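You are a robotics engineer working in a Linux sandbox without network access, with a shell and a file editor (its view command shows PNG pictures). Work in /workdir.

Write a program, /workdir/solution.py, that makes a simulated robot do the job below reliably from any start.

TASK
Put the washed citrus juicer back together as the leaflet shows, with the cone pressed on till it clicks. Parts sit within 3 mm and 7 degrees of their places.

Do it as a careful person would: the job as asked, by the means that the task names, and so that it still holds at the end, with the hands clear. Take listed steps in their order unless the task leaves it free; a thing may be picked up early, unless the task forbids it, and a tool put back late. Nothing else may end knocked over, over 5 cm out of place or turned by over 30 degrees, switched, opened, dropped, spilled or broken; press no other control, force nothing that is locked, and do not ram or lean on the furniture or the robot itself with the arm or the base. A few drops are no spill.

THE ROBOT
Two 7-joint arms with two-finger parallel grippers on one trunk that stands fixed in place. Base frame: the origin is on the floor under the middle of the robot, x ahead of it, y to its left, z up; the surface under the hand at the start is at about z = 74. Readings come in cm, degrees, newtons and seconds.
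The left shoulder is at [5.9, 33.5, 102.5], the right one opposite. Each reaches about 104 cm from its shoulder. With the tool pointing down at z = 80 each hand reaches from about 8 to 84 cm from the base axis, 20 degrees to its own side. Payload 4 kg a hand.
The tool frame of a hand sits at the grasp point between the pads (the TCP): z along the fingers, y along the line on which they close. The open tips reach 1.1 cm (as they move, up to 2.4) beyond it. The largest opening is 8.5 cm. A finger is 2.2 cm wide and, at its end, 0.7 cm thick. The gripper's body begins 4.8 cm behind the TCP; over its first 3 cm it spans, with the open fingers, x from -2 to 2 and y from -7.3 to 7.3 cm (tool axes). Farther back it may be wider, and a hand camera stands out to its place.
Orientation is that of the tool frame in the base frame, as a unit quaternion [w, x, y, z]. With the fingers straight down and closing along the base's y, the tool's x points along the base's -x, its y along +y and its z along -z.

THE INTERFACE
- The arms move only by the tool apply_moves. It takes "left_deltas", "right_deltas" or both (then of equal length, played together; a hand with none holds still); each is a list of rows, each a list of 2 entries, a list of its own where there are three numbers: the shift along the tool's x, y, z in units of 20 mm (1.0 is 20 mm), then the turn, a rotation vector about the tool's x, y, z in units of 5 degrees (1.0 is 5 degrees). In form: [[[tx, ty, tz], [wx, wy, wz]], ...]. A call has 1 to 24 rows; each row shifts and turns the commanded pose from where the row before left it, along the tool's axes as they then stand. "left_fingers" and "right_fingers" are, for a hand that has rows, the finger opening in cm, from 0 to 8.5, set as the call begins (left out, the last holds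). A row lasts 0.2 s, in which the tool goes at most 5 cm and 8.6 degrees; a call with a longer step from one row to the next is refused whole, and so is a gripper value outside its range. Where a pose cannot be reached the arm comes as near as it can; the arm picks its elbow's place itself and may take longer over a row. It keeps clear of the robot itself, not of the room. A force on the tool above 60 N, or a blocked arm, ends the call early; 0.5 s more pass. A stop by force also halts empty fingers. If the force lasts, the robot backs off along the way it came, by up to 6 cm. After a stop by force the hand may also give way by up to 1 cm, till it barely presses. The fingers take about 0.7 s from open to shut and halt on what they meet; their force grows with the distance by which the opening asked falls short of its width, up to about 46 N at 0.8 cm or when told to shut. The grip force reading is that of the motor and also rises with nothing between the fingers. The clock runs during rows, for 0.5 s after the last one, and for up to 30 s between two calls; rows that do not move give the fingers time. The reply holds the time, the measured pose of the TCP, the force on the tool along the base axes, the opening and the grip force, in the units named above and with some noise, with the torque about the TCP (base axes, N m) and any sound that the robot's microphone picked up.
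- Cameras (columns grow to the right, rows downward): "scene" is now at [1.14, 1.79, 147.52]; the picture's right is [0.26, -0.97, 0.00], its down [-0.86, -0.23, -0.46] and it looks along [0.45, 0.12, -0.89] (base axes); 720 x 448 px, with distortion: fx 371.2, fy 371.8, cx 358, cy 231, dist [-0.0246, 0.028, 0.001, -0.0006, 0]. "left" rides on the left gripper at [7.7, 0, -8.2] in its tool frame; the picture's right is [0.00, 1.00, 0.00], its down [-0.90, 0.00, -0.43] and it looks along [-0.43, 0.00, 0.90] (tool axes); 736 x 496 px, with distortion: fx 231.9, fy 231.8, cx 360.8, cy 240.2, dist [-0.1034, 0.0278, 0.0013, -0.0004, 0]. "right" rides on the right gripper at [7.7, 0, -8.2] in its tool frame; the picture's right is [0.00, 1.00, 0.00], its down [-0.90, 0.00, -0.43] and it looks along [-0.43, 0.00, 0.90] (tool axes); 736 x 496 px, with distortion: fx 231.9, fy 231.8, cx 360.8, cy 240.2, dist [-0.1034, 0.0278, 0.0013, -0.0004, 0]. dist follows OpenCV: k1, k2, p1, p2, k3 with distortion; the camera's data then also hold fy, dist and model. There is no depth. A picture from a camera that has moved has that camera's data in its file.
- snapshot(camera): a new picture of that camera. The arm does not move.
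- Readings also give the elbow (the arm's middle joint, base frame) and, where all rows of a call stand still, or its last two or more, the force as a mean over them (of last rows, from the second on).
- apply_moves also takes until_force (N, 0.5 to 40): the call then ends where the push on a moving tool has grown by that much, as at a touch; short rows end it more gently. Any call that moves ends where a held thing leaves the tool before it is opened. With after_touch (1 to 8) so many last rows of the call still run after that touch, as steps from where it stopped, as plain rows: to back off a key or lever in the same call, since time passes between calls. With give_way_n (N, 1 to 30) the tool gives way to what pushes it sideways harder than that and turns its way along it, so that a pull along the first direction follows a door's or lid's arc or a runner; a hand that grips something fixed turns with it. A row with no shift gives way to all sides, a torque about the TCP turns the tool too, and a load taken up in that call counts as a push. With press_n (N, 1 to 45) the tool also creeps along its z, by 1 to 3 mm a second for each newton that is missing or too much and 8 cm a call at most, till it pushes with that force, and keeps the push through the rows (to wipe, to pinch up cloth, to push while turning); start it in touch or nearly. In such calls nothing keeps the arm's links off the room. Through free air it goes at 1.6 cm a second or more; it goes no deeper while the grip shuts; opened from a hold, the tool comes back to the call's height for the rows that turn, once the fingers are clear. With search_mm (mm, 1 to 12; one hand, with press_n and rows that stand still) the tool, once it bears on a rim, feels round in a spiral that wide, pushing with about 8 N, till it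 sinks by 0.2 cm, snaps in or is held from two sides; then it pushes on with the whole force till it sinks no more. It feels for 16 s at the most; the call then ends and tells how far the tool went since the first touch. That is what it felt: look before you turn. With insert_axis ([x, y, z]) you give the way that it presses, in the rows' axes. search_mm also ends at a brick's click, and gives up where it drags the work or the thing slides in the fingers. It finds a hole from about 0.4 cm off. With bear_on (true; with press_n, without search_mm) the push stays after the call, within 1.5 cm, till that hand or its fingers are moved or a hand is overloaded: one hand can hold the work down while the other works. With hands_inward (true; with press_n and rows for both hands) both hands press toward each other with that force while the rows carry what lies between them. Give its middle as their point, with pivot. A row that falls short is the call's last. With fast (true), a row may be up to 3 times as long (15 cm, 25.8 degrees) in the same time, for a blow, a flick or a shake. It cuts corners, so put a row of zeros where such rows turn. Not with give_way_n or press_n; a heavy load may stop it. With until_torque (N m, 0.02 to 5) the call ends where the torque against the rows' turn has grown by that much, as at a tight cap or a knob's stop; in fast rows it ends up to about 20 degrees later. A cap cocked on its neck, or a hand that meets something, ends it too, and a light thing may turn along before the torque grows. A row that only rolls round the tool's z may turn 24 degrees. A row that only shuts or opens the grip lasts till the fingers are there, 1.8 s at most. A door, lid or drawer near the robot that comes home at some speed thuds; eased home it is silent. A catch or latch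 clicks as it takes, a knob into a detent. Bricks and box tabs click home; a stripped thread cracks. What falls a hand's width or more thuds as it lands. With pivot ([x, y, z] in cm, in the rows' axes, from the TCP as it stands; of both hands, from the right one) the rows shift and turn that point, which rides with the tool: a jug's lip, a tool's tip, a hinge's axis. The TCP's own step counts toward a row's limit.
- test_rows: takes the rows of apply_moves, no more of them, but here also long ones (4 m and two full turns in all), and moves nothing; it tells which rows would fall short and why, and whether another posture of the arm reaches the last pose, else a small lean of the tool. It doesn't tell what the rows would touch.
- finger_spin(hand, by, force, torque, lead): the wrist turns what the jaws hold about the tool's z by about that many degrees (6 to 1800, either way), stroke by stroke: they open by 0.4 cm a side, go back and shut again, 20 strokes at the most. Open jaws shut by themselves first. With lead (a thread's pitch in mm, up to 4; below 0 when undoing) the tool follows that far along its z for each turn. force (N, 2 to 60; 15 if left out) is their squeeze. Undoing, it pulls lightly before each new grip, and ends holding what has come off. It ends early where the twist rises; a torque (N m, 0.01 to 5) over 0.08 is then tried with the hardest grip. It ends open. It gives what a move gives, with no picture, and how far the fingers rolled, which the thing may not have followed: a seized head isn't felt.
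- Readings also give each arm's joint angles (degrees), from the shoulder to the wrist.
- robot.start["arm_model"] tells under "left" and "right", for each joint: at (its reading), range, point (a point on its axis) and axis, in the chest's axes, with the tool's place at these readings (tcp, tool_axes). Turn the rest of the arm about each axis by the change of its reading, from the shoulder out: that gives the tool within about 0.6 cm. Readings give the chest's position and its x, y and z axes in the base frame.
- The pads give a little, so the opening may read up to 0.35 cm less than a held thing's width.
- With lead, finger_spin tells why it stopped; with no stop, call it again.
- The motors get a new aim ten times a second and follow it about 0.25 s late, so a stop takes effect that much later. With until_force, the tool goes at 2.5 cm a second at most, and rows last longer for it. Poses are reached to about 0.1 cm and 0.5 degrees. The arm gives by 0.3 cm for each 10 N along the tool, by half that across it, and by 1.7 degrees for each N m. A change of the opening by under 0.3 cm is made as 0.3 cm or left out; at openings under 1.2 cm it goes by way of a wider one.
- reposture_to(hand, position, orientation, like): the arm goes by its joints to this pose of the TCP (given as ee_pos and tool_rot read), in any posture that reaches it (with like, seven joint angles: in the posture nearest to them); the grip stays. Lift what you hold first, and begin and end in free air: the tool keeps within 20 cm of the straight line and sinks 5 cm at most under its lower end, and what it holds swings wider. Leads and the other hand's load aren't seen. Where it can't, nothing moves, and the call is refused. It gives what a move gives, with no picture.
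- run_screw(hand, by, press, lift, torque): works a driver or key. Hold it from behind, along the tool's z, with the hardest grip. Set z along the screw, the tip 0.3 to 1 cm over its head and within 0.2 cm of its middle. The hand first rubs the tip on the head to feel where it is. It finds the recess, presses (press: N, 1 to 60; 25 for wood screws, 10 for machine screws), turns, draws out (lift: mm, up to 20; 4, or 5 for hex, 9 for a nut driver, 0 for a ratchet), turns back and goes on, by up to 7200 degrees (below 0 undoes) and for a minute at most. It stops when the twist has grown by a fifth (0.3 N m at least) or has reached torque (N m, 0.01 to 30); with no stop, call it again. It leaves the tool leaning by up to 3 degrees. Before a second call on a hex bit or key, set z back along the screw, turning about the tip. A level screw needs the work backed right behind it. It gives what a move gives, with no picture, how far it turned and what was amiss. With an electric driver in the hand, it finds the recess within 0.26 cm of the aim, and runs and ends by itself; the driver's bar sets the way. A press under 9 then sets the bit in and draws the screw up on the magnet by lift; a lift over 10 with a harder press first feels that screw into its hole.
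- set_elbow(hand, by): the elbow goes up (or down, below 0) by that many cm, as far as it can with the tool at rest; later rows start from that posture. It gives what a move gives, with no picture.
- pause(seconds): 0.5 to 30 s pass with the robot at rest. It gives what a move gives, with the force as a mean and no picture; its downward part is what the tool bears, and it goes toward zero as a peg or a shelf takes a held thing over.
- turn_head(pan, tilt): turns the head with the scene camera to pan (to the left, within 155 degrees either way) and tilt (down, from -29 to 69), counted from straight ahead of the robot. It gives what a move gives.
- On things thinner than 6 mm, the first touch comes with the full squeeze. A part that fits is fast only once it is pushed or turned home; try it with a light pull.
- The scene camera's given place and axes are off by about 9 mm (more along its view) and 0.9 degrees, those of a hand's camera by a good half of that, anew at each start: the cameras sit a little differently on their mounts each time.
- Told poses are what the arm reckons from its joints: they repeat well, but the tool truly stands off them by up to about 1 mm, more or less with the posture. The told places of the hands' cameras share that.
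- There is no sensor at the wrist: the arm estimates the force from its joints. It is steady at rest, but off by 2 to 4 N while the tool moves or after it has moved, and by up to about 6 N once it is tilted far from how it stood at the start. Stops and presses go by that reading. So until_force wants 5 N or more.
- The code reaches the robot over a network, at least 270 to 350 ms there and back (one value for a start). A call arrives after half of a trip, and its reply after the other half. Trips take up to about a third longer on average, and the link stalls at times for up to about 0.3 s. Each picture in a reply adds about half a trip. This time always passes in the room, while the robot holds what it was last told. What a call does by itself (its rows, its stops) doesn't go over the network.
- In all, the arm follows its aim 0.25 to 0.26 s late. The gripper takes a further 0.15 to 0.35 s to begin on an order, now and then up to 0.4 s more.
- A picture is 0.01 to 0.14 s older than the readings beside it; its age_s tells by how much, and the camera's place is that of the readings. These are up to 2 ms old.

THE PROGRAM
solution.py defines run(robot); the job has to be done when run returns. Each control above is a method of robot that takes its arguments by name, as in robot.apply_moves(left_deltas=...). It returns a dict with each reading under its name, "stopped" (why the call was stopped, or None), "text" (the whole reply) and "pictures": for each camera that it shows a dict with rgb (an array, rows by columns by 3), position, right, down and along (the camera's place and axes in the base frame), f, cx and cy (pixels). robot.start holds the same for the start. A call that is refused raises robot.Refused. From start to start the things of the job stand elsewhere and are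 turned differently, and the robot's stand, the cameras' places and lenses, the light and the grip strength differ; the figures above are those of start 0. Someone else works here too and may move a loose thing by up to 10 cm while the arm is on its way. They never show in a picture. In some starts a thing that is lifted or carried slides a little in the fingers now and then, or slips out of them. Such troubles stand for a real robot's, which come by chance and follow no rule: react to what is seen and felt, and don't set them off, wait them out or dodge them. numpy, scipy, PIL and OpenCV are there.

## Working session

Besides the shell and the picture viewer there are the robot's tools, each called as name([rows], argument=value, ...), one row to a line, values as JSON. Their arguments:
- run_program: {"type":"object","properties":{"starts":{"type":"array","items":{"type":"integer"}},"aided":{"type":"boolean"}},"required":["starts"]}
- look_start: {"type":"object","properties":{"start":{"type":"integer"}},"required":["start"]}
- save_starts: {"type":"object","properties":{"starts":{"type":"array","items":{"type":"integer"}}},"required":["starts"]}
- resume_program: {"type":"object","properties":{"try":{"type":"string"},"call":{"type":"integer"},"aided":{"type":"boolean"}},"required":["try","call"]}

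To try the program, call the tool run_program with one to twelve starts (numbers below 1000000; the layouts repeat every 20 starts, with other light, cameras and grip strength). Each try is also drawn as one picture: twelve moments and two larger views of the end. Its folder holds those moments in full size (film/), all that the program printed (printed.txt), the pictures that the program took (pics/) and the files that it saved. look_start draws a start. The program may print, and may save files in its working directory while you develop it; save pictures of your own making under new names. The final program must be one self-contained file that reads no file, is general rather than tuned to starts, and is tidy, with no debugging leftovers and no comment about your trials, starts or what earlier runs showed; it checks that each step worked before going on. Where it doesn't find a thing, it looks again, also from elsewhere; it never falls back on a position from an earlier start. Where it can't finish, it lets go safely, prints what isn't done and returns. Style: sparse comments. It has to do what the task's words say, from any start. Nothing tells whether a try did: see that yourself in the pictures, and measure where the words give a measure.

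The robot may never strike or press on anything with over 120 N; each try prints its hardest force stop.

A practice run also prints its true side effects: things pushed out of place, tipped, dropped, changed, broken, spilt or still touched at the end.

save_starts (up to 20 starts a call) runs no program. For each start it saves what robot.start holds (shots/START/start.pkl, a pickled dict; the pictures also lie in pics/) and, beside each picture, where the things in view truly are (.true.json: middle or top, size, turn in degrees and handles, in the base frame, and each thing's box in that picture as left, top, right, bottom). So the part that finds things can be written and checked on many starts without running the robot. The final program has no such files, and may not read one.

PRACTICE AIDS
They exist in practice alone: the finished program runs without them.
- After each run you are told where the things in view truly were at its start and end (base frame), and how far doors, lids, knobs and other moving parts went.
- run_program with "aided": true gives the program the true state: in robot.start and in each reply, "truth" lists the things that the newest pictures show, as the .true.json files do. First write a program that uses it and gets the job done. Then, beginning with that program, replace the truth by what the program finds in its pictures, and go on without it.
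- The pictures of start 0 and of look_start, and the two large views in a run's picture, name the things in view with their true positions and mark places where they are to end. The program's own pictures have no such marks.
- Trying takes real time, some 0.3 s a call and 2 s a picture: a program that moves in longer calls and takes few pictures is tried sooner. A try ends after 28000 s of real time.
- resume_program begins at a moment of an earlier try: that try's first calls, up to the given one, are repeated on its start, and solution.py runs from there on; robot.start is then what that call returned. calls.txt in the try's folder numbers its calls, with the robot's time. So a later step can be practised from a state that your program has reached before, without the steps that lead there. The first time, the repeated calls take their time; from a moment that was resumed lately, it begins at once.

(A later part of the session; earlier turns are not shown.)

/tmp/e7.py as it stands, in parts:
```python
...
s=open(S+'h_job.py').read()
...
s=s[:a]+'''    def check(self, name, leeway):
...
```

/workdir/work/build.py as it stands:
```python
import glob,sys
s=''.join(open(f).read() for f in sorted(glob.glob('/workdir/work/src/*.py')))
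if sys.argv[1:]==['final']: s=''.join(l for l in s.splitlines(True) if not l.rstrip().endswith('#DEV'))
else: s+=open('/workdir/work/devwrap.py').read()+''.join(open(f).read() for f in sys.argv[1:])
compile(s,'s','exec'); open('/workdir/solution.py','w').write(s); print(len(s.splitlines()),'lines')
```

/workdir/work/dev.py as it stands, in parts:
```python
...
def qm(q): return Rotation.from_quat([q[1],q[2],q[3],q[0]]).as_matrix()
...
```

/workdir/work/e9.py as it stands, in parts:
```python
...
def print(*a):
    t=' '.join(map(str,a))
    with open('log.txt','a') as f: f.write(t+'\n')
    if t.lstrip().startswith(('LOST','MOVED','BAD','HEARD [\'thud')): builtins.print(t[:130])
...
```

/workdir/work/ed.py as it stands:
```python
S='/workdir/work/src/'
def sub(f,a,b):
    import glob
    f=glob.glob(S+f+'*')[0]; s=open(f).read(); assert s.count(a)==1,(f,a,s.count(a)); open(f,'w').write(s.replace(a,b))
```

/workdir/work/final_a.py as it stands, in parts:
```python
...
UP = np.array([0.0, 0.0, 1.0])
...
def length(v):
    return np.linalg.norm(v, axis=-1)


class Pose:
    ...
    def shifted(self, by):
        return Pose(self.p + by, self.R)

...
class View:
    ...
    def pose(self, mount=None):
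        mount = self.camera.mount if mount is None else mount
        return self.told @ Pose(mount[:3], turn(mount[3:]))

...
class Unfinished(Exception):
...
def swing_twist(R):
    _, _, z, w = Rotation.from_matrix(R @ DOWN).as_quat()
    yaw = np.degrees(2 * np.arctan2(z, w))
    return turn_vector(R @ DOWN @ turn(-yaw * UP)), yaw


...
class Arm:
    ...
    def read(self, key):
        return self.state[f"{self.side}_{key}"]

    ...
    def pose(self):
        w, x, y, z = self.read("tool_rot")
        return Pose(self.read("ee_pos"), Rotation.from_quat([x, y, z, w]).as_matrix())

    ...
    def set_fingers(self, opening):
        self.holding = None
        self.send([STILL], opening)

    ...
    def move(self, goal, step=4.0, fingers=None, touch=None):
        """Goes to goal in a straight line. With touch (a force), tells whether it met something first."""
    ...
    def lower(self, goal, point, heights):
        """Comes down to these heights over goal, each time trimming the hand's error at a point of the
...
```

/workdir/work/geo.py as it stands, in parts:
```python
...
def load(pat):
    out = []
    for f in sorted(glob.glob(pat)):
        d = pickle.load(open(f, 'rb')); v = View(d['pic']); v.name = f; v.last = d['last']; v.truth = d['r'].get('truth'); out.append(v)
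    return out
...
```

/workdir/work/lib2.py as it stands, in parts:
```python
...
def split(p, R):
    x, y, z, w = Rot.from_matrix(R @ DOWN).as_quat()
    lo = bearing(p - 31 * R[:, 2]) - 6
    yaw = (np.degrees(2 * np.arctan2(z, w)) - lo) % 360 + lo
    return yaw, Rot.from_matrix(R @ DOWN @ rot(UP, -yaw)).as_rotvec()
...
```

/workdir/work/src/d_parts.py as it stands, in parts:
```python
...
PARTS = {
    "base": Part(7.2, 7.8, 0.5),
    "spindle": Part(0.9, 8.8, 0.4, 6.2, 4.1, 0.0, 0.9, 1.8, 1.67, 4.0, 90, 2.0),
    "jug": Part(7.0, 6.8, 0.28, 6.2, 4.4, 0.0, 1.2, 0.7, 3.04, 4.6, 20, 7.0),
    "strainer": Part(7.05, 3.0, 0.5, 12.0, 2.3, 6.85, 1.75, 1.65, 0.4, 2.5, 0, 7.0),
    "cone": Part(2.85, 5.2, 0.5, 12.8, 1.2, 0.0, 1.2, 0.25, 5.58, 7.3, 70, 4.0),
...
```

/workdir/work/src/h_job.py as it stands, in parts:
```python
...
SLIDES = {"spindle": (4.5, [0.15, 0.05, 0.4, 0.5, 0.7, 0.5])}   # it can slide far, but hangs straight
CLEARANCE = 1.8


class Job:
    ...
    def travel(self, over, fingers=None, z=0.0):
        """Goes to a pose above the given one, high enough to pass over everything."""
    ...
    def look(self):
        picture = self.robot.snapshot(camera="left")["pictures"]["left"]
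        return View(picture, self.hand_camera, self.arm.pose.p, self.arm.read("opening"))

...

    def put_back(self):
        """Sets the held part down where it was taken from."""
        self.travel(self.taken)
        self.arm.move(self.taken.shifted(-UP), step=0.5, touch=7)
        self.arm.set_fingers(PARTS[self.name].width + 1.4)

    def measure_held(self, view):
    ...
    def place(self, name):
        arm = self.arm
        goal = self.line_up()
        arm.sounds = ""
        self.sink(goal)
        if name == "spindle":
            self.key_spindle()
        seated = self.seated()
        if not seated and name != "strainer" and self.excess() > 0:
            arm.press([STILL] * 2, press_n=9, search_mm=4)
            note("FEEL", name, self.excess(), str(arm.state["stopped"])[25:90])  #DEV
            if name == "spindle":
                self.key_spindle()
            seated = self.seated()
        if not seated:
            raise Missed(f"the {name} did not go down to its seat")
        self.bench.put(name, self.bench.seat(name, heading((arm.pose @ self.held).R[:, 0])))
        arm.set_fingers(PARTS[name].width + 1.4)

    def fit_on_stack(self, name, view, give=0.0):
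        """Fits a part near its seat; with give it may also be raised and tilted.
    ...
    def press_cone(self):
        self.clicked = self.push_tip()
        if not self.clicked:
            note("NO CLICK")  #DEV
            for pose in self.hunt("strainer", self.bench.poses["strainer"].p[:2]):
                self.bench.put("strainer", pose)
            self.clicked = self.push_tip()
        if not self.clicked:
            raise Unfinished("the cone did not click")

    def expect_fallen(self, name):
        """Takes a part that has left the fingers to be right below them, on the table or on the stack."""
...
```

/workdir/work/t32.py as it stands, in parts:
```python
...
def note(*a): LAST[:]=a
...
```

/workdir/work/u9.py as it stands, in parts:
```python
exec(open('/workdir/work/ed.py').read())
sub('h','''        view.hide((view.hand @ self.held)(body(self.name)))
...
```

```bash
cd /workdir; cp -r work/src work/src_v4; cat > work/u10.py <<'EOF'
exec(open('/workdir/work/ed.py').read())
sub('h','''        arm.set_fingers(PARTS[name].width + 1.4)

    def fit_on_stack''','''        self.let_go()
        if name == "cover":
            self.centre_cover()

    def centre_cover(self):
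        """Takes the knob again and slides the cover within its play, if it does not sit right over the cone."""
        arm, grip = self.arm, self.arm.pose
        for _ in range(2):
            self.travel(grip)
            view = self.look()
            (cover, share), (cone, other) = (self.fit_on_stack(name, view) for name in ("cover", "cone"))
            error = (cover.p - cone.p) * (1, 1, 0)
            if share < 0.6 or other < 0.3 or not 0.15 < length(error) < 0.5 or arm.lower(grip, np.zeros(3), [2, 1, 0]):
                return
            note("SLIDE cover", error)  #DEV
            arm.set_fingers(0)
            grip = grip.shifted(-error)
            for _ in range(2):
                arm.move(arm.aim.shifted((grip.p - arm.pose.p) * (1, 1, 0)), step=0.1)
            self.let_go()

    def fit_on_stack''')
sub('h','''        self.arm.move(self.taken.shifted(-UP), step=0.5, touch=7)
        self.arm.set_fingers(PARTS[self.name].width + 1.4)
''','''        self.arm.move(self.taken.shifted(-UP), step=0.5, touch=7)
        self.let_go()
''')
sub('h','''    def put_back(self):''','''    def let_go(self):
        self.arm.set_fingers(PARTS[self.name].width + 1.4)

    def put_back(self):''')
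sub('h','''            raise Unfinished("the cone did not click")
''','''            raise Unfinished("the cone did not click")
        self.bench.poses["cone"].p[2] -= CLICK
''')
sub('h','''CLEARANCE = 1.8
''','''CLEARANCE = 1.8
CLICK = 0.15
''')
EOF
python work/u10.py; python work/build.py; awk 'length>120 && !/#DEV/' work/src/*.py
```

```text
1308 lines
```

run_program(starts=[110,111,112,113,114,115,116,117,118,119,120,122], aided=true)

```text
start 110: the program ran to its end; ended at 279 s after 146 calls; force stops 0; side effects: none; picture: runs/034_start110/film.png
truly, at the start (base frame, cm): juicer motor base middle [52.0, 20.0, 77.9], turned -113.0 degrees; drive spindle middle [37.0, 24.3, 78.8], turned -58.0 degrees; juice jug middle [36.8, -2.6, 77.4], turned -111.0 degrees; pulp strainer middle [54.5, 39.3, 75.5], turned 173.0 degrees; dust cover middle [57.9, -10.1, 77.8], turned -90.0 degrees; reamer cone middle [31.7, 34.8, 76.6], turned 51.0 degrees; spindle holder middle [37.0, 24.3, 75.0], turned -58.0 degrees; ice pack middle [39.5, -41.5, 75.1], turned -90.0 degrees; leaflet middle [79.0, 13.3, 87.3], turned -98.0 degrees; short divider middle [52.3, -50.0, 77.4], turned -90.0 degrees; long divider middle [56.4, -50.0, 77.4], turned -90.0 degrees; peg rack middle [54.5, -50.0, 75.5], turned -90.0 degrees; dressing pot middle [40.5, -51.0, 76.0], turned -90.0 degrees
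truly, at the end (base frame, cm): juicer motor base middle [52.0, 20.0, 77.9], turned -112.0 degrees; drive spindle middle [52.0, 20.0, 84.6], turned -52.0 degrees; juice jug middle [52.2, 18.6, 83.6], turned -82.0 degrees; pulp strainer middle [52.2, 19.9, 87.5], turned 171.0 degrees; dust cover middle [52.2, 20.0, 91.2], turned -70.0 degrees; reamer cone middle [52.0, 20.0, 89.3], turned 51.0 degrees; dressing pot middle [40.5, -51.0, 76.0], turned -90.0 degrees; spindle holder middle [37.0, 24.3, 75.0], turned -58.0 degrees; ice pack middle [39.5, -41.5, 75.1], turned -90.0 degrees; short divider middle [52.3, -50.0, 77.4], turned -90.0 degrees; long divider middle [56.4, -50.0, 77.4], turned -90.0 degrees; peg rack middle [54.5, -50.0, 75.5], turned -90.0 degrees; lunch box middle [49.5, -70.5, 77.0], turned -90.0 degrees

start 111: the program ran to its end; ended at 265 s after 145 calls; force stops 0; side effects: none; picture: runs/034_start111/film.png
truly, at the start (base frame, cm): juicer motor base middle [54.8, 5.8, 77.9], turned -85.0 degrees; drive spindle middle [36.5, 25.4, 78.8], turned -112.0 degrees; juice jug middle [39.4, -15.9, 77.4], turned -128.0 degrees; pulp strainer middle [55.6, 32.4, 75.5], turned -82.0 degrees; dust cover middle [34.6, 9.7, 77.8], turned -180.0 degrees; reamer cone middle [42.0, 38.4, 76.6], turned 70.0 degrees; spindle holder middle [36.5, 25.4, 75.0], turned -112.0 degrees; leaflet middle [80.1, -0.6, 87.3], turned -85.0 degrees; ice pack middle [39.5, -46.5, 75.1], turned -90.0 degrees
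truly, at the end (base frame, cm): juicer motor base middle [55.6, 13.0, 77.9], turned -85.0 degrees; drive spindle middle [55.6, 13.0, 84.6], turned -140.0 degrees; juice jug middle [55.6, 11.7, 83.6], turned -90.0 degrees; pulp strainer middle [55.6, 13.0, 87.5], turned -81.0 degrees; dust cover middle [55.7, 13.0, 91.2], turned -180.0 degrees; reamer cone middle [55.6, 13.0, 89.3], turned 69.0 degrees; spindle holder middle [36.4, 25.4, 75.0], turned -112.0 degrees; ice pack middle [39.5, -46.5, 75.1], turned -90.0 degrees; dressing pot middle [40.5, -56.0, 76.0], turned -90.0 degrees; short divider middle [52.3, -55.0, 77.4], turned -90.0 degrees; long divider middle [56.4, -55.0, 77.4], turned -90.0 degrees; peg rack middle [54.5, -55.0, 75.5], turned -90.0 degrees
MOVED base

start 112: the program ran to its end; ended at 274 s after 142 calls; force stops 0; side effects: none; picture: runs/034_start112/film.png
truly, at the start (base frame, cm): juicer motor base middle [51.4, 13.9, 77.9], turned -113.0 degrees; drive spindle middle [42.2, 38.5, 78.8], turned -72.0 degrees; juice jug middle [36.2, -8.0, 77.4], turned 178.0 degrees; pulp strainer middle [62.2, 45.9, 75.5], turned -84.0 degrees; dust cover middle [57.1, -10.0, 77.8], turned -89.0 degrees; reamer cone middle [46.4, 48.8, 76.6], turned 35.0 degrees; spindle holder middle [42.2, 38.5, 75.0], turned -72.0 degrees; ice pack middle [39.5, -36.5, 75.1], turned -90.0 degrees; short divider middle [52.3, -45.0, 77.4], turned -90.0 degrees; long divider middle [56.4, -45.0, 77.4], turned -90.0 degrees; peg rack middle [54.5, -45.0, 75.5], turned -90.0 degrees; leaflet middle [80.3, 13.8, 87.3], turned -92.0 degrees; dressing pot middle [40.5, -46.0, 76.0], turned -90.0 degrees
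truly, at the end (base frame, cm): juicer motor base middle [51.4, 13.9, 77.9], turned -113.0 degrees; drive spindle middle [51.4, 13.8, 84.6], turned -115.0 degrees; juice jug middle [51.4, 12.4, 83.6], turned -90.0 degrees; pulp strainer middle [51.4, 13.8, 87.5], turned -84.0 degrees; dust cover middle [51.4, 13.8, 91.2], turned -78.0 degrees; reamer cone middle [51.4, 13.8, 89.3], turned 35.0 degrees; dressing pot middle [40.5, -46.0, 76.0], turned -90.0 degrees; short divider middle [52.3, -45.0, 77.4], turned -90.0 degrees; ice pack middle [39.5, -36.5, 75.1], turned -90.0 degrees; spindle holder middle [42.1, 38.5, 75.0], turned -72.0 degrees; long divider middle [56.4, -45.0, 77.4], turned -90.0 degrees; peg rack middle [54.5, -45.0, 75.5], turned -90.0 degrees; lunch box middle [49.5, -65.5, 77.0], turned -90.0 degrees

start 113: the program ran to its end; ended at 256 s after 141 calls; force stops 0; side effects: none; picture: runs/034_start113/film.png
truly, at the start (base frame, cm): juicer motor base middle [36.3, 10.5, 77.9], turned -90.0 degrees; drive spindle middle [29.9, 24.5, 78.8], turned -88.0 degrees; juice jug middle [29.4, -9.9, 77.4], turned -95.0 degrees; pulp strainer middle [50.3, 32.2, 75.5], turned 100.0 degrees; dust cover middle [56.0, -6.4, 77.8], turned -83.0 degrees; reamer cone middle [29.8, 38.7, 76.6], turned 76.0 degrees; spindle holder middle [29.9, 24.5, 75.0], turned -88.0 degrees; leaflet middle [69.9, 24.5, 87.3], turned -89.0 degrees; ice pack middle [34.5, -41.5, 75.1], turned -90.0 degrees; long divider middle [51.4, -50.0, 77.4], turned -90.0 degrees; short divider middle [47.3, -50.0, 77.4], turned -90.0 degrees; peg rack middle [49.5, -50.0, 75.5], turned -90.0 degrees
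truly, at the end (base frame, cm): juicer motor base middle [36.3, 10.5, 77.9], turned -90.0 degrees; juice jug middle [36.3, 9.1, 83.6], turned -91.0 degrees; pulp strainer middle [36.3, 10.5, 87.5], turned 101.0 degrees; dust cover middle [36.2, 10.5, 91.2], turned -83.0 degrees; reamer cone middle [36.3, 10.4, 89.3], turned 76.0 degrees; dressing pot middle [35.5, -51.0, 76.0], turned -90.0 degrees; short divider middle [47.3, -50.0, 77.4], turned -90.0 degrees; ice pack middle [34.5, -41.5, 75.1], turned -90.0 degrees; spindle holder middle [29.9, 24.5, 75.0], turned -88.0 degrees; long divider middle [51.4, -50.0, 77.4], turned -90.0 degrees; peg rack middle [49.5, -50.0, 75.5], turned -90.0 degrees; leaflet middle [69.9, 24.5, 87.3], turned -89.0 degrees; lunch box middle [44.5, -70.5, 77.0], turned -90.0 degrees

start 114: the program ran to its end; ended at 274 s after 150 calls; force stops 0; side effects: none; picture: runs/034_start114/film.png
truly, at the start (base frame, cm): juicer motor base middle [43.9, 2.9, 77.9], turned 180.0 degrees; drive spindle middle [30.5, 21.5, 78.8], turned -63.0 degrees; juice jug middle [32.6, -17.3, 77.4], turned -83.0 degrees; pulp strainer middle [45.1, 26.8, 75.5], turned 6.0 degrees; dust cover middle [50.6, -20.9, 77.8], turned -90.0 degrees; reamer cone middle [31.8, 9.1, 76.6], turned -5.0 degrees; leaflet middle [72.7, 7.7, 87.3], turned -83.0 degrees; spindle holder middle [30.5, 21.5, 75.0], turned -63.0 degrees; ice pack middle [34.5, -51.5, 75.1], turned -90.0 degrees; short divider middle [47.3, -60.0, 77.4], turned -90.0 degrees; long divider middle [51.4, -60.0, 77.4], turned -90.0 degrees
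truly, at the end (base frame, cm): juicer motor base middle [43.9, 2.9, 77.9], turned 180.0 degrees; juice jug middle [43.9, 1.6, 83.6], turned -90.0 degrees; pulp strainer middle [43.9, 2.9, 87.5], turned 8.0 degrees; dust cover middle [43.9, 2.8, 91.2], turned -79.0 degrees; reamer cone middle [43.9, 2.9, 89.3], turned -5.0 degrees; ice pack middle [34.5, -51.5, 75.1], turned -90.0 degrees; spindle holder middle [30.5, 21.5, 75.0], turned -63.0 degrees; dressing pot middle [35.5, -61.0, 76.0], turned -90.0 degrees; short divider middle [47.3, -60.0, 77.4], turned -90.0 degrees; long divider middle [51.4, -60.0, 77.4], turned -90.0 degrees; peg rack middle [49.5, -60.0, 75.5], turned -90.0 degrees
SLIDE cover [0.06 0.22 0.00]

start 115: the program ran to its end; ended at 277 s after 148 calls; force stops 0; side effects: none; picture: runs/034_start115/film.png
truly, at the start (base frame, cm): juicer motor base middle [49.9, 17.3, 77.9], turned 5.0 degrees; drive spindle middle [32.0, 28.9, 78.8], turned -73.0 degrees; juice jug middle [35.1, -4.4, 77.4], turned -82.0 degrees; pulp strainer middle [47.2, 48.3, 75.5], turned -123.0 degrees; dust cover middle [54.7, -12.3, 77.8], turned 8.0 degrees; reamer cone middle [56.0, 33.8, 76.6], turned -180.0 degrees; spindle holder middle [32.0, 28.9, 75.0], turned -73.0 degrees; ice pack middle [39.5, -36.5, 75.1], turned -90.0 degrees; short divider middle [52.3, -45.0, 77.4], turned -90.0 degrees
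truly, at the end (base frame, cm): juicer motor base middle [49.9, 17.3, 77.9], turned 5.0 degrees; drive spindle middle [49.9, 17.3, 84.6], turned -112.0 degrees; juice jug middle [49.9, 16.0, 83.6], turned -90.0 degrees; pulp strainer middle [49.9, 17.3, 87.5], turned -123.0 degrees; dust cover middle [49.9, 17.4, 91.2], turned 27.0 degrees; reamer cone middle [49.9, 17.3, 89.3], turned 160.0 degrees; dressing pot middle [40.5, -46.0, 76.0], turned -90.0 degrees; spindle holder middle [32.0, 28.9, 75.0], turned -73.0 degrees; short divider middle [52.3, -45.0, 77.4], turned -90.0 degrees; ice pack middle [39.5, -36.5, 75.1], turned -90.0 degrees; long divider middle [56.4, -45.0, 77.4], turned -90.0 degrees; peg rack middle [54.5, -45.0, 75.5], turned -90.0 degrees; lunch box middle [49.5, -65.5, 77.0], turned -90.0 degrees
AGAIN strainer

start 116: the program ran to its end; ended at 288 s after 155 calls; force stops 0; side effects: none; picture: runs/034_start116/film.png
truly, at the start (base frame, cm): juicer motor base middle [44.6, 14.6, 77.9], turned -83.0 degrees; drive spindle middle [29.9, 30.4, 78.8], turned -116.0 degrees; juice jug middle [31.4, -5.9, 77.4], turned 6.0 degrees; pulp strainer middle [49.5, 38.7, 75.5], turned 136.0 degrees; dust cover middle [50.7, -4.0, 77.8], turned -95.0 degrees; reamer cone middle [27.2, 43.0, 76.6], turned -38.0 degrees; spindle holder middle [29.9, 30.4, 75.0], turned -116.0 degrees; leaflet middle [70.8, 13.1, 87.3], turned -91.0 degrees; ice pack middle [34.5, -36.5, 75.1], turned -90.0 degrees; long divider middle [51.4, -45.0, 77.4], turned -90.0 degrees; short divider middle [47.3, -45.0, 77.4], turned -90.0 degrees; peg rack middle [49.5, -45.0, 75.5], turned -90.0 degrees
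truly, at the end (base frame, cm): juicer motor base middle [44.6, 14.6, 77.9], turned -83.0 degrees; drive spindle middle [44.6, 14.6, 84.6], turned -139.0 degrees; juice jug middle [44.7, 13.2, 83.6], turned -90.0 degrees; pulp strainer middle [44.7, 14.6, 87.5], turned 147.0 degrees; dust cover middle [44.7, 14.6, 91.2], turned -93.0 degrees; reamer cone middle [44.6, 14.6, 89.3], turned -40.0 degrees; dressing pot middle [35.5, -46.0, 76.0], turned -90.0 degrees; short divider middle [47.3, -45.0, 77.4], turned -90.0 degrees; spindle holder middle [29.9, 30.4, 75.0], turned -116.0 degrees; long divider middle [51.4, -45.0, 77.4], turned -90.0 degrees; ice pack middle [34.5, -36.5, 75.1], turned -90.0 degrees; peg rack middle [49.5, -45.0, 75.5], turned -90.0 degrees; lunch box middle [44.5, -65.5, 77.0], turned -90.0 degrees; leaflet middle [70.8, 13.1, 87.3], turned -91.0 degrees
DROPPED strainer [43.13 41.05 85.06]

start 117: the program ran to its end; ended at 301 s after 159 calls; force stops 0; side effects: none; picture: runs/034_start117/film.png
truly, at the start (base frame, cm): juicer motor base middle [47.2, 19.2, 77.9], turned -156.0 degrees; drive spindle middle [30.9, 33.7, 78.8], turned -101.0 degrees; juice jug middle [32.6, -6.2, 77.4], turned -106.0 degrees; pulp strainer middle [46.8, 40.1, 75.5], turned -119.0 degrees; dust cover middle [50.7, -5.5, 77.8], turned 81.0 degrees; reamer cone middle [28.5, 17.2, 76.6], turned -143.0 degrees; spindle holder middle [30.9, 33.7, 75.0], turned -101.0 degrees; leaflet middle [73.7, 9.2, 87.3], turned -96.0 degrees; ice pack middle [34.5, -36.5, 75.1], turned -90.0 degrees
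truly, at the end (base frame, cm): juicer motor base middle [47.2, 19.2, 77.9], turned -156.0 degrees; drive spindle middle [47.2, 19.2, 84.6], turned -96.0 degrees; juice jug middle [47.2, 17.8, 83.6], turned -89.0 degrees; pulp strainer middle [47.3, 19.3, 87.5], turned -117.0 degrees; dust cover middle [47.3, 19.3, 91.2], turned 81.0 degrees; reamer cone middle [47.2, 19.2, 89.3], turned -144.0 degrees; dressing pot middle [35.5, -46.0, 76.0], turned -90.0 degrees; short divider middle [47.3, -45.0, 77.4], turned -90.0 degrees; spindle holder middle [30.9, 33.7, 75.0], turned -101.0 degrees; long divider middle [51.4, -45.0, 77.4], turned -90.0 degrees; ice pack middle [34.5, -36.5, 75.1], turned -90.0 degrees; peg rack middle [49.5, -45.0, 75.5], turned -90.0 degrees; lunch box middle [44.5, -65.5, 77.0], turned -90.0 degrees
AGAIN cone
SLIDE cover [-0.03 0.16 0.00]

start 118: the program ran to its end; ended at 359 s after 199 calls; force stops 0; side effects: none; picture: runs/034_start118/film.png
truly, at the start (base frame, cm): juicer motor base middle [54.8, 14.5, 77.9], turned -85.0 degrees; drive spindle middle [35.0, 30.7, 78.8], turned -87.0 degrees; juice jug middle [38.9, -6.1, 77.4], turned -89.0 degrees; pulp strainer middle [57.7, 33.6, 75.5], turned -12.0 degrees; dust cover middle [60.2, -16.7, 77.8], turned -3.0 degrees; reamer cone middle [37.6, 51.5, 76.6], turned 163.0 degrees; spindle holder middle [35.0, 30.7, 75.0], turned -87.0 degrees; ice pack middle [44.5, -36.5, 75.1], turned -90.0 degrees; dressing pot middle [45.5, -46.0, 76.0], turned -90.0 degrees; short divider middle [57.3, -45.0, 77.4], turned -90.0 degrees
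truly, at the end (base frame, cm): juicer motor base middle [54.8, 14.5, 77.9], turned -85.0 degrees; drive spindle middle [54.8, 14.5, 84.6], turned -85.0 degrees; juice jug middle [55.0, 13.1, 83.6], turned -83.0 degrees; pulp strainer middle [54.8, 14.5, 87.5], turned 0.0 degrees; dust cover middle [54.7, 14.4, 91.2], turned 19.0 degrees; reamer cone middle [54.8, 14.5, 89.3], turned 162.0 degrees; spindle holder middle [35.0, 30.7, 75.0], turned -87.0 degrees; dressing pot middle [45.5, -46.0, 76.0], turned -90.0 degrees; ice pack middle [44.5, -36.5, 75.1], turned -90.0 degrees; short divider middle [57.3, -45.0, 77.4], turned -90.0 degrees; long divider middle [61.4, -45.0, 77.4], turned -90.0 degrees; peg rack middle [59.5, -45.0, 75.5], turned -90.0 degrees; lunch box middle [54.5, -65.5, 77.0], turned -90.0 degrees
DROPPED jug [38.73 -4.66 88.80] 
AGAIN jug
DOUBT strainer
DOUBT strainer
MISSED strainer the strainer is not seen in its place
DROPPED cover [60.11 -16.34 98.60] snapthud

start 119: the program ran to its end; ended at 271 s after 143 calls; force stops 0; side effects: none; picture: runs/034_start119/film.png
truly, at the start (base frame, cm): juicer motor base middle [45.2, 9.1, 77.9], turned 87.0 degrees; drive spindle middle [30.6, 19.7, 78.8], turned -60.0 degrees; juice jug middle [28.4, -3.5, 77.4], turned -88.0 degrees; pulp strainer middle [54.6, 44.0, 75.5], turned 178.0 degrees; dust cover middle [45.8, -9.7, 77.8], turned -22.0 degrees; reamer cone middle [41.8, 30.2, 76.6], turned -37.0 degrees; spindle holder middle [30.6, 19.7, 75.0], turned -60.0 degrees; ice pack middle [34.5, -41.5, 75.1], turned -90.0 degrees; short divider middle [47.3, -50.0, 77.4], turned -90.0 degrees; long divider middle [51.4, -50.0, 77.4], turned -90.0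 degrees; peg rack middle [49.5, -50.0, 75.5], turned -90.0 degrees; leaflet middle [75.2, 10.3, 87.3], turned -92.0 degrees; dressing pot middle [35.5, -51.0, 76.0], turned -90.0 degrees
truly, at the end (base frame, cm): juicer motor base middle [45.2, 9.1, 77.9], turned 87.0 degrees; juice jug middle [45.2, 7.7, 83.6], turned -90.0 degrees; pulp strainer middle [45.2, 9.1, 87.5], turned 178.0 degrees; dust cover middle [45.2, 9.1, 91.2], turned -22.0 degrees; reamer cone middle [45.2, 9.1, 89.3], turned -37.0 degrees; dressing pot middle [35.5, -51.0, 76.0], turned -90.0 degrees; short divider middle [47.3, -50.0, 77.4], turned -90.0 degrees; ice pack middle [34.5, -41.5, 75.1], turned -90.0 degrees; spindle holder middle [30.6, 19.7, 75.0], turned -60.0 degrees; long divider middle [51.4, -50.0, 77.4], turned -90.0 degrees; peg rack middle [49.5, -50.0, 75.5], turned -90.0 degrees; lunch box middle [44.5, -70.5, 77.0], turned -90.0 degrees

start 120: the program ran to its end; ended at 258 s after 141 calls; force stops 0; side effects: none; picture: runs/034_start120/film.png
truly, at the start (base frame, cm): juicer motor base middle [46.3, 17.5, 77.9], turned -95.0 degrees; drive spindle middle [30.4, 25.8, 78.8], turned -85.0 degrees; juice jug middle [38.9, -18.1, 77.4], turned -88.0 degrees; pulp strainer middle [43.0, 37.1, 75.5], turned 1.0 degrees; dust cover middle [54.5, -0.4, 77.8], turned 89.0 degrees; reamer cone middle [45.4, 51.1, 76.6], turned 75.0 degrees; leaflet middle [79.0, 18.2, 87.3], turned -90.0 degrees; spindle holder middle [30.4, 25.8, 75.0], turned -85.0 degrees; ice pack middle [39.5, -36.5, 75.1], turned -90.0 degrees; short divider middle [52.3, -45.0, 77.4], turned -90.0 degrees; long divider middle [56.4, -45.0, 77.4], turned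 -90.0 degrees; dressing pot middle [40.5, -46.0, 76.0], turned -90.0 degrees
truly, at the end (base frame, cm): juicer motor base middle [46.3, 17.5, 77.9], turned -95.0 degrees; drive spindle middle [46.3, 17.5, 84.6], turned -95.0 degrees; juice jug middle [46.3, 16.1, 83.6], turned -92.0 degrees; pulp strainer middle [46.3, 17.6, 87.5], turned 3.0 degrees; dust cover middle [46.3, 17.6, 91.2], turned 89.0 degrees; reamer cone middle [46.3, 17.5, 89.3], turned -16.0 degrees; dressing pot middle [40.5, -46.0, 76.0], turned -90.0 degrees; spindle holder middle [30.4, 25.7, 75.0], turned -85.0 degrees; short divider middle [52.3, -45.0, 77.4], turned -90.0 degrees; ice pack middle [39.5, -36.5, 75.1], turned -90.0 degrees; long divider middle [56.4, -45.0, 77.4], turned -90.0 degrees; peg rack middle [54.5, -45.0, 75.5], turned -90.0 degrees; lunch box middle [49.5, -65.5, 77.0], turned -90.0 degrees

start 122: the program ran to its end; ended at 270 s after 140 calls; force stops 0; side effects: none; picture: runs/034_start122/film.png
truly, at the start (base frame, cm): juicer motor base middle [51.0, 19.6, 77.9], turned -79.0 degrees; drive spindle middle [26.2, 29.0, 78.8], turned -117.0 degrees; juice jug middle [32.8, -10.7, 77.4], turned 168.0 degrees; pulp strainer middle [57.9, 40.3, 75.5], turned 3.0 degrees; dust cover middle [52.6, -7.1, 77.8], turned -180.0 degrees; reamer cone middle [34.1, 43.1, 76.6], turned -108.0 degrees; spindle holder middle [26.2, 29.0, 75.0], turned -117.0 degrees; leaflet middle [72.6, 8.2, 87.3], turned -90.0 degrees; ice pack middle [34.5, -36.5, 75.1], turned -90.0 degrees
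truly, at the end (base frame, cm): juicer motor base middle [51.0, 19.6, 77.9], turned -79.0 degrees; drive spindle middle [51.0, 19.6, 84.6], turned -135.0 degrees; juice jug middle [50.9, 18.2, 83.6], turned -92.0 degrees; pulp strainer middle [51.1, 19.5, 87.5], turned 4.0 degrees; dust cover middle [51.1, 19.6, 91.2], turned -179.0 degrees; reamer cone middle [51.0, 19.6, 89.3], turned -108.0 degrees; dressing pot middle [35.5, -46.0, 76.0], turned -90.0 degrees; short divider middle [47.3, -45.0, 77.4], turned -90.0 degrees; long divider middle [51.4, -45.0, 77.4], turned -90.0 degrees; ice pack middle [34.5, -36.5, 75.1], turned -90.0 degrees; spindle holder middle [26.2, 29.0, 75.0], turned -117.0 degrees; peg rack middle [49.5, -45.0, 75.5], turned -90.0 degrees; lunch box middle [44.5, -65.5, 77.0], turned -90.0 degrees
```

```bash
cd /workdir; python work/res.py '034*'; grep -H "SLIDE\|off cover" runs/034*/log.txt | cut -c10-90
```

```text
034_start110 spi 0.00 hex+0 | jug 0.06 | str 0.22 | con 0.00 | cov 0.20 snap
034_start111 spi 0.00 hex+5 | jug 0.05 | str 0.00 | con 0.00 | cov 0.10 snap
034_start112 spi 0.10 hex-2 | jug 0.15 | str 0.10 | con 0.10 | cov 0.10 snap
034_start113 spi 0.10 hex+0 | jug 0.06 | str 0.00 | con 0.10 | cov 0.10 snap
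034_start114 spi 0.00 hex+0 | jug 0.05 | str 0.00 | con 0.00 | cov 0.10 snap
034_start115 spi 0.00 hex+3 | jug 0.05 | str 0.00 | con 0.00 | cov 0.10 snap
034_start116 spi 0.00 hex+4 | jug 0.11 | str 0.10 | con 0.00 | cov 0.10 snap
034_start117 spi 0.00 hex+0 | jug 0.06 | str 0.14 | con 0.00 | cov 0.14 snap
034_start118 spi 0.00 hex+0 | jug 0.07 | str 0.00 | con 0.00 | cov 0.14 snap
034_start119 spi 0.00 hex-1 | jug 0.05 | str 0.00 | con 0.00 | cov 0.00 snap
034_start120 spi 0.00 hex+0 | jug 0.07 | str 0.10 | con 0.00 | cov 0.10 snap
034_start122 spi 0.00 hex+4 | jug 0.07 | str 0.14 | con 0.00 | cov 0.10 snap
start110/log.txt: 32 273.2    off cover [0.12 0.00]
start111/log.txt: 34 262.0    off cover [0.04 -0.04]
start112/log.txt: 32 270.4    off cover [0.06 -0.03]
start113/log.txt: 32 252.5    off cover [-0.10 0.06]
start114/log.txt: 31 260.1 SLIDE cover [0.06 0.22 0.00]
start114/log.txt: 33 270.6    off cover [0.06 -0.08]
start115/log.txt: 34 273.4    off cover [-0.01 0.09]
start116/log.txt: 35 284.7    off cover [0.10 -0.03]
start117/log.txt: 33 286.6 SLIDE cover [-0.03 0.16 0.00]
start117/log.txt: 35 297.1    off cover [-0.00 0.07]
start118/log.txt: 47 353.4    off cover [-0.03 -0.11]
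start119/log.txt: 32 268.1    off cover [0.05 -0.00]
start120/log.txt: 32 255.1    off cover [-0.07 0.10]
start122/log.txt: 32 266.8    off cover [-0.01 -0.03]
```

```bash
cd /workdir; python - <<'EOF'
exec(open('/workdir/work/dev.py').read())
for run in ('034_start110','034_start118','034_start122'):
    out=[]
    for f in sorted(glob.glob(f'runs/{run}/snap*'),key=lambda s:int(s.split('snap_')[1][:2])):
        d=pickle.load(open(f,'rb')); t=[t for t in d['r'].get('truth') or [] if 'juice jug' in t['name']]
        if t: out.append('%s:%d/h%d'%(f.split('snap_')[1][:6],t[0]['yaw'],swing_twist(qm(d['last']['left_tool_rot']))[1]))
    print(run,' '.join(out[4:24]))
EOF
grep -A32 "check jug" runs/034_start118/log.txt | grep -v "plan\|spot" | cut -c1-200
```

```text
034_start110 05_cal:-111/h-76 06_rea:-111/h229 07_rea:-111/h220 08_rea:-111/h220 09_lin:-111/h220 10_che:-111/h220 11_rea:-111/h141 12_rea:-111/h138 13_rea:-111/h138 14_lin:-89/h159 15_che:-89/h159 16_rea:-89/h89 17_rea:-89/h89 18_rea:-89/h89 19_lin:-89/h89 20_sea:-83/h89 21_che:-83/h89 22_rea:-83/h160 23_rea:-83/h160 24_rea:-83/h160
034_start118 05_cal:-89/h-81 06_rea:-89/h199 07_rea:-89/h180 08_rea:-89/h180 09_lin:-89/h180 10_che:-89/h180 11_rea:-89/h179 12_rea:-89/h160 13_rea:-89/h160 14_rea:-94/h160 15_rea:-95/h156 16_rea:-95/h155 17_rea:-95/h155 18_rea:-95/h155 19_lin:-86/h159 20_che:-86/h156 21_rea:-86/h79 22_rea:-86/h79 23_rea:-86/h79 24_lin:-86/h89
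034_start122 05_cal:168/h-77 06_rea:168/h169 07_rea:168/h169 08_rea:168/h169 09_lin:168/h169 10_che:168/h151 11_rea:168/h127 12_rea:168/h127 13_rea:168/h127 14_lin:-89/h231 15_che:-89/h230 16_rea:-89/h139 17_rea:-89/h140 18_rea:-89/h140 19_lin:-89/h140 20_sea:-93/h140 21_che:-93/h140 22_rea:-93/h129 23_rea:-93/h129 24_rea:-93/h129
 20 148.6 check jug
 22 161.0    track strainer 0.92 e[-0.03 -0.07 0.01]t0.5/0
 23 166.0    track strainer 0.96 e[-0.03 -0.05 0.00]t0.4/0
 23 168.2    shut strainer 0.36
 24 173.4    held strainer 0.76 e[-0.03 -0.04 -0.03]t0.8/1 0.71 e[-0.03 -0.03 -0.05]t0.7/1 prior e[0.04 -0.05 0.29]t0.3/1
 24 173.4    stack base 0.67 e[-0.08 -0.04 -0.03]t0.0/0 shift [-0.02 -0.04 -0.03]
 24 188.6    sink True -0.08 [0.03 0.04] [0.50 0.30 1.70]
 25 189.6    held strainer 0.73 e[-0.06 0.02 0.04]t0.2/0 0.74 e[-0.07 0.02 0.05]t0.2/0 prior e[-0.04 0.01 -0.06]t0.3/0
 26 194.2    on stack strainer 0.78 e[-0.04 -0.01 0.00]t0.0/0
 26 194.2    loose strainer 0.85 e[-0.03 -0.02 -0.02]t0.6/0
 26 194.2    on stack spindle 0.57 e[0.00 -0.01 0.00]t0.0/0
 26 194.2    off strainer [0.05 -0.20]
 26 194.2 DOUBT strainer
 27 196.4    on stack strainer 0.82 e[-0.06 0.01 0.00]t0.0/0
 27 196.4    loose strainer 0.86 e[-0.06 0.02 0.03]t0.4/0
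 27 196.4    on stack spindle 0.46 e[-0.03 0.01 0.00]t0.0/0
 27 196.4    off strainer [0.07 -0.20]
 27 196.4 DOUBT strainer
 27 196.4 MISSED strainer the strainer is not seen in its place
 28 198.5    track strainer 0.80 e[-0.09 -0.02 0.01]t0.7/0
 29 201.8    track strainer 0.80 e[-0.03 0.02 0.01]t0.7/0
 30 206.8    track strainer 0.67 e[-0.04 0.00 0.02]t0.4/0
 30 208.9    shut strainer 0.43
 31 212.2    held strainer 0.77 e[0.01 0.04 -0.04]t0.5/0 0.79 e[0.01 0.04 -0.04]t0.5/0 prior e[0.06 0.08 -0.04]t0.1/0
 31 212.2    stack base 0.64 e[-0.05 0.03 -0.03]t0.0/0 shift [-0.01 0.02 -0.03]
 31 227.1    sink True -0.00 [0.08 0.01] [0.30 0.40 1.70]
 32 228.2    held strainer 0.78 e[0.01 -0.05 0.07]t0.2/0 0.79 e[0.01 -0.05 0.07]t0.2/0 prior e[0.03 -0.06 -0.01]t0.2/0
```

```bash
cd /workdir && ls && ls work/src && wc -l work/src/* && python work/build.py final && grep -n "note\|DEV" solution.py; wc -l solution.py
```

```text
pics
runs
shots
solution.py
start0
work
a_geo.py
b_view.py
c_fit.py
d_parts.py
e_arm.py
f_bench.py
h_job.py
  105 work/src/a_geo.py
   90 work/src/b_view.py
   92 work/src/c_fit.py
  204 work/src/d_parts.py
  186 work/src/e_arm.py
  105 work/src/f_bench.py
  485 work/src/h_job.py
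 1267 total
1237 lines
1237 solution.py
```

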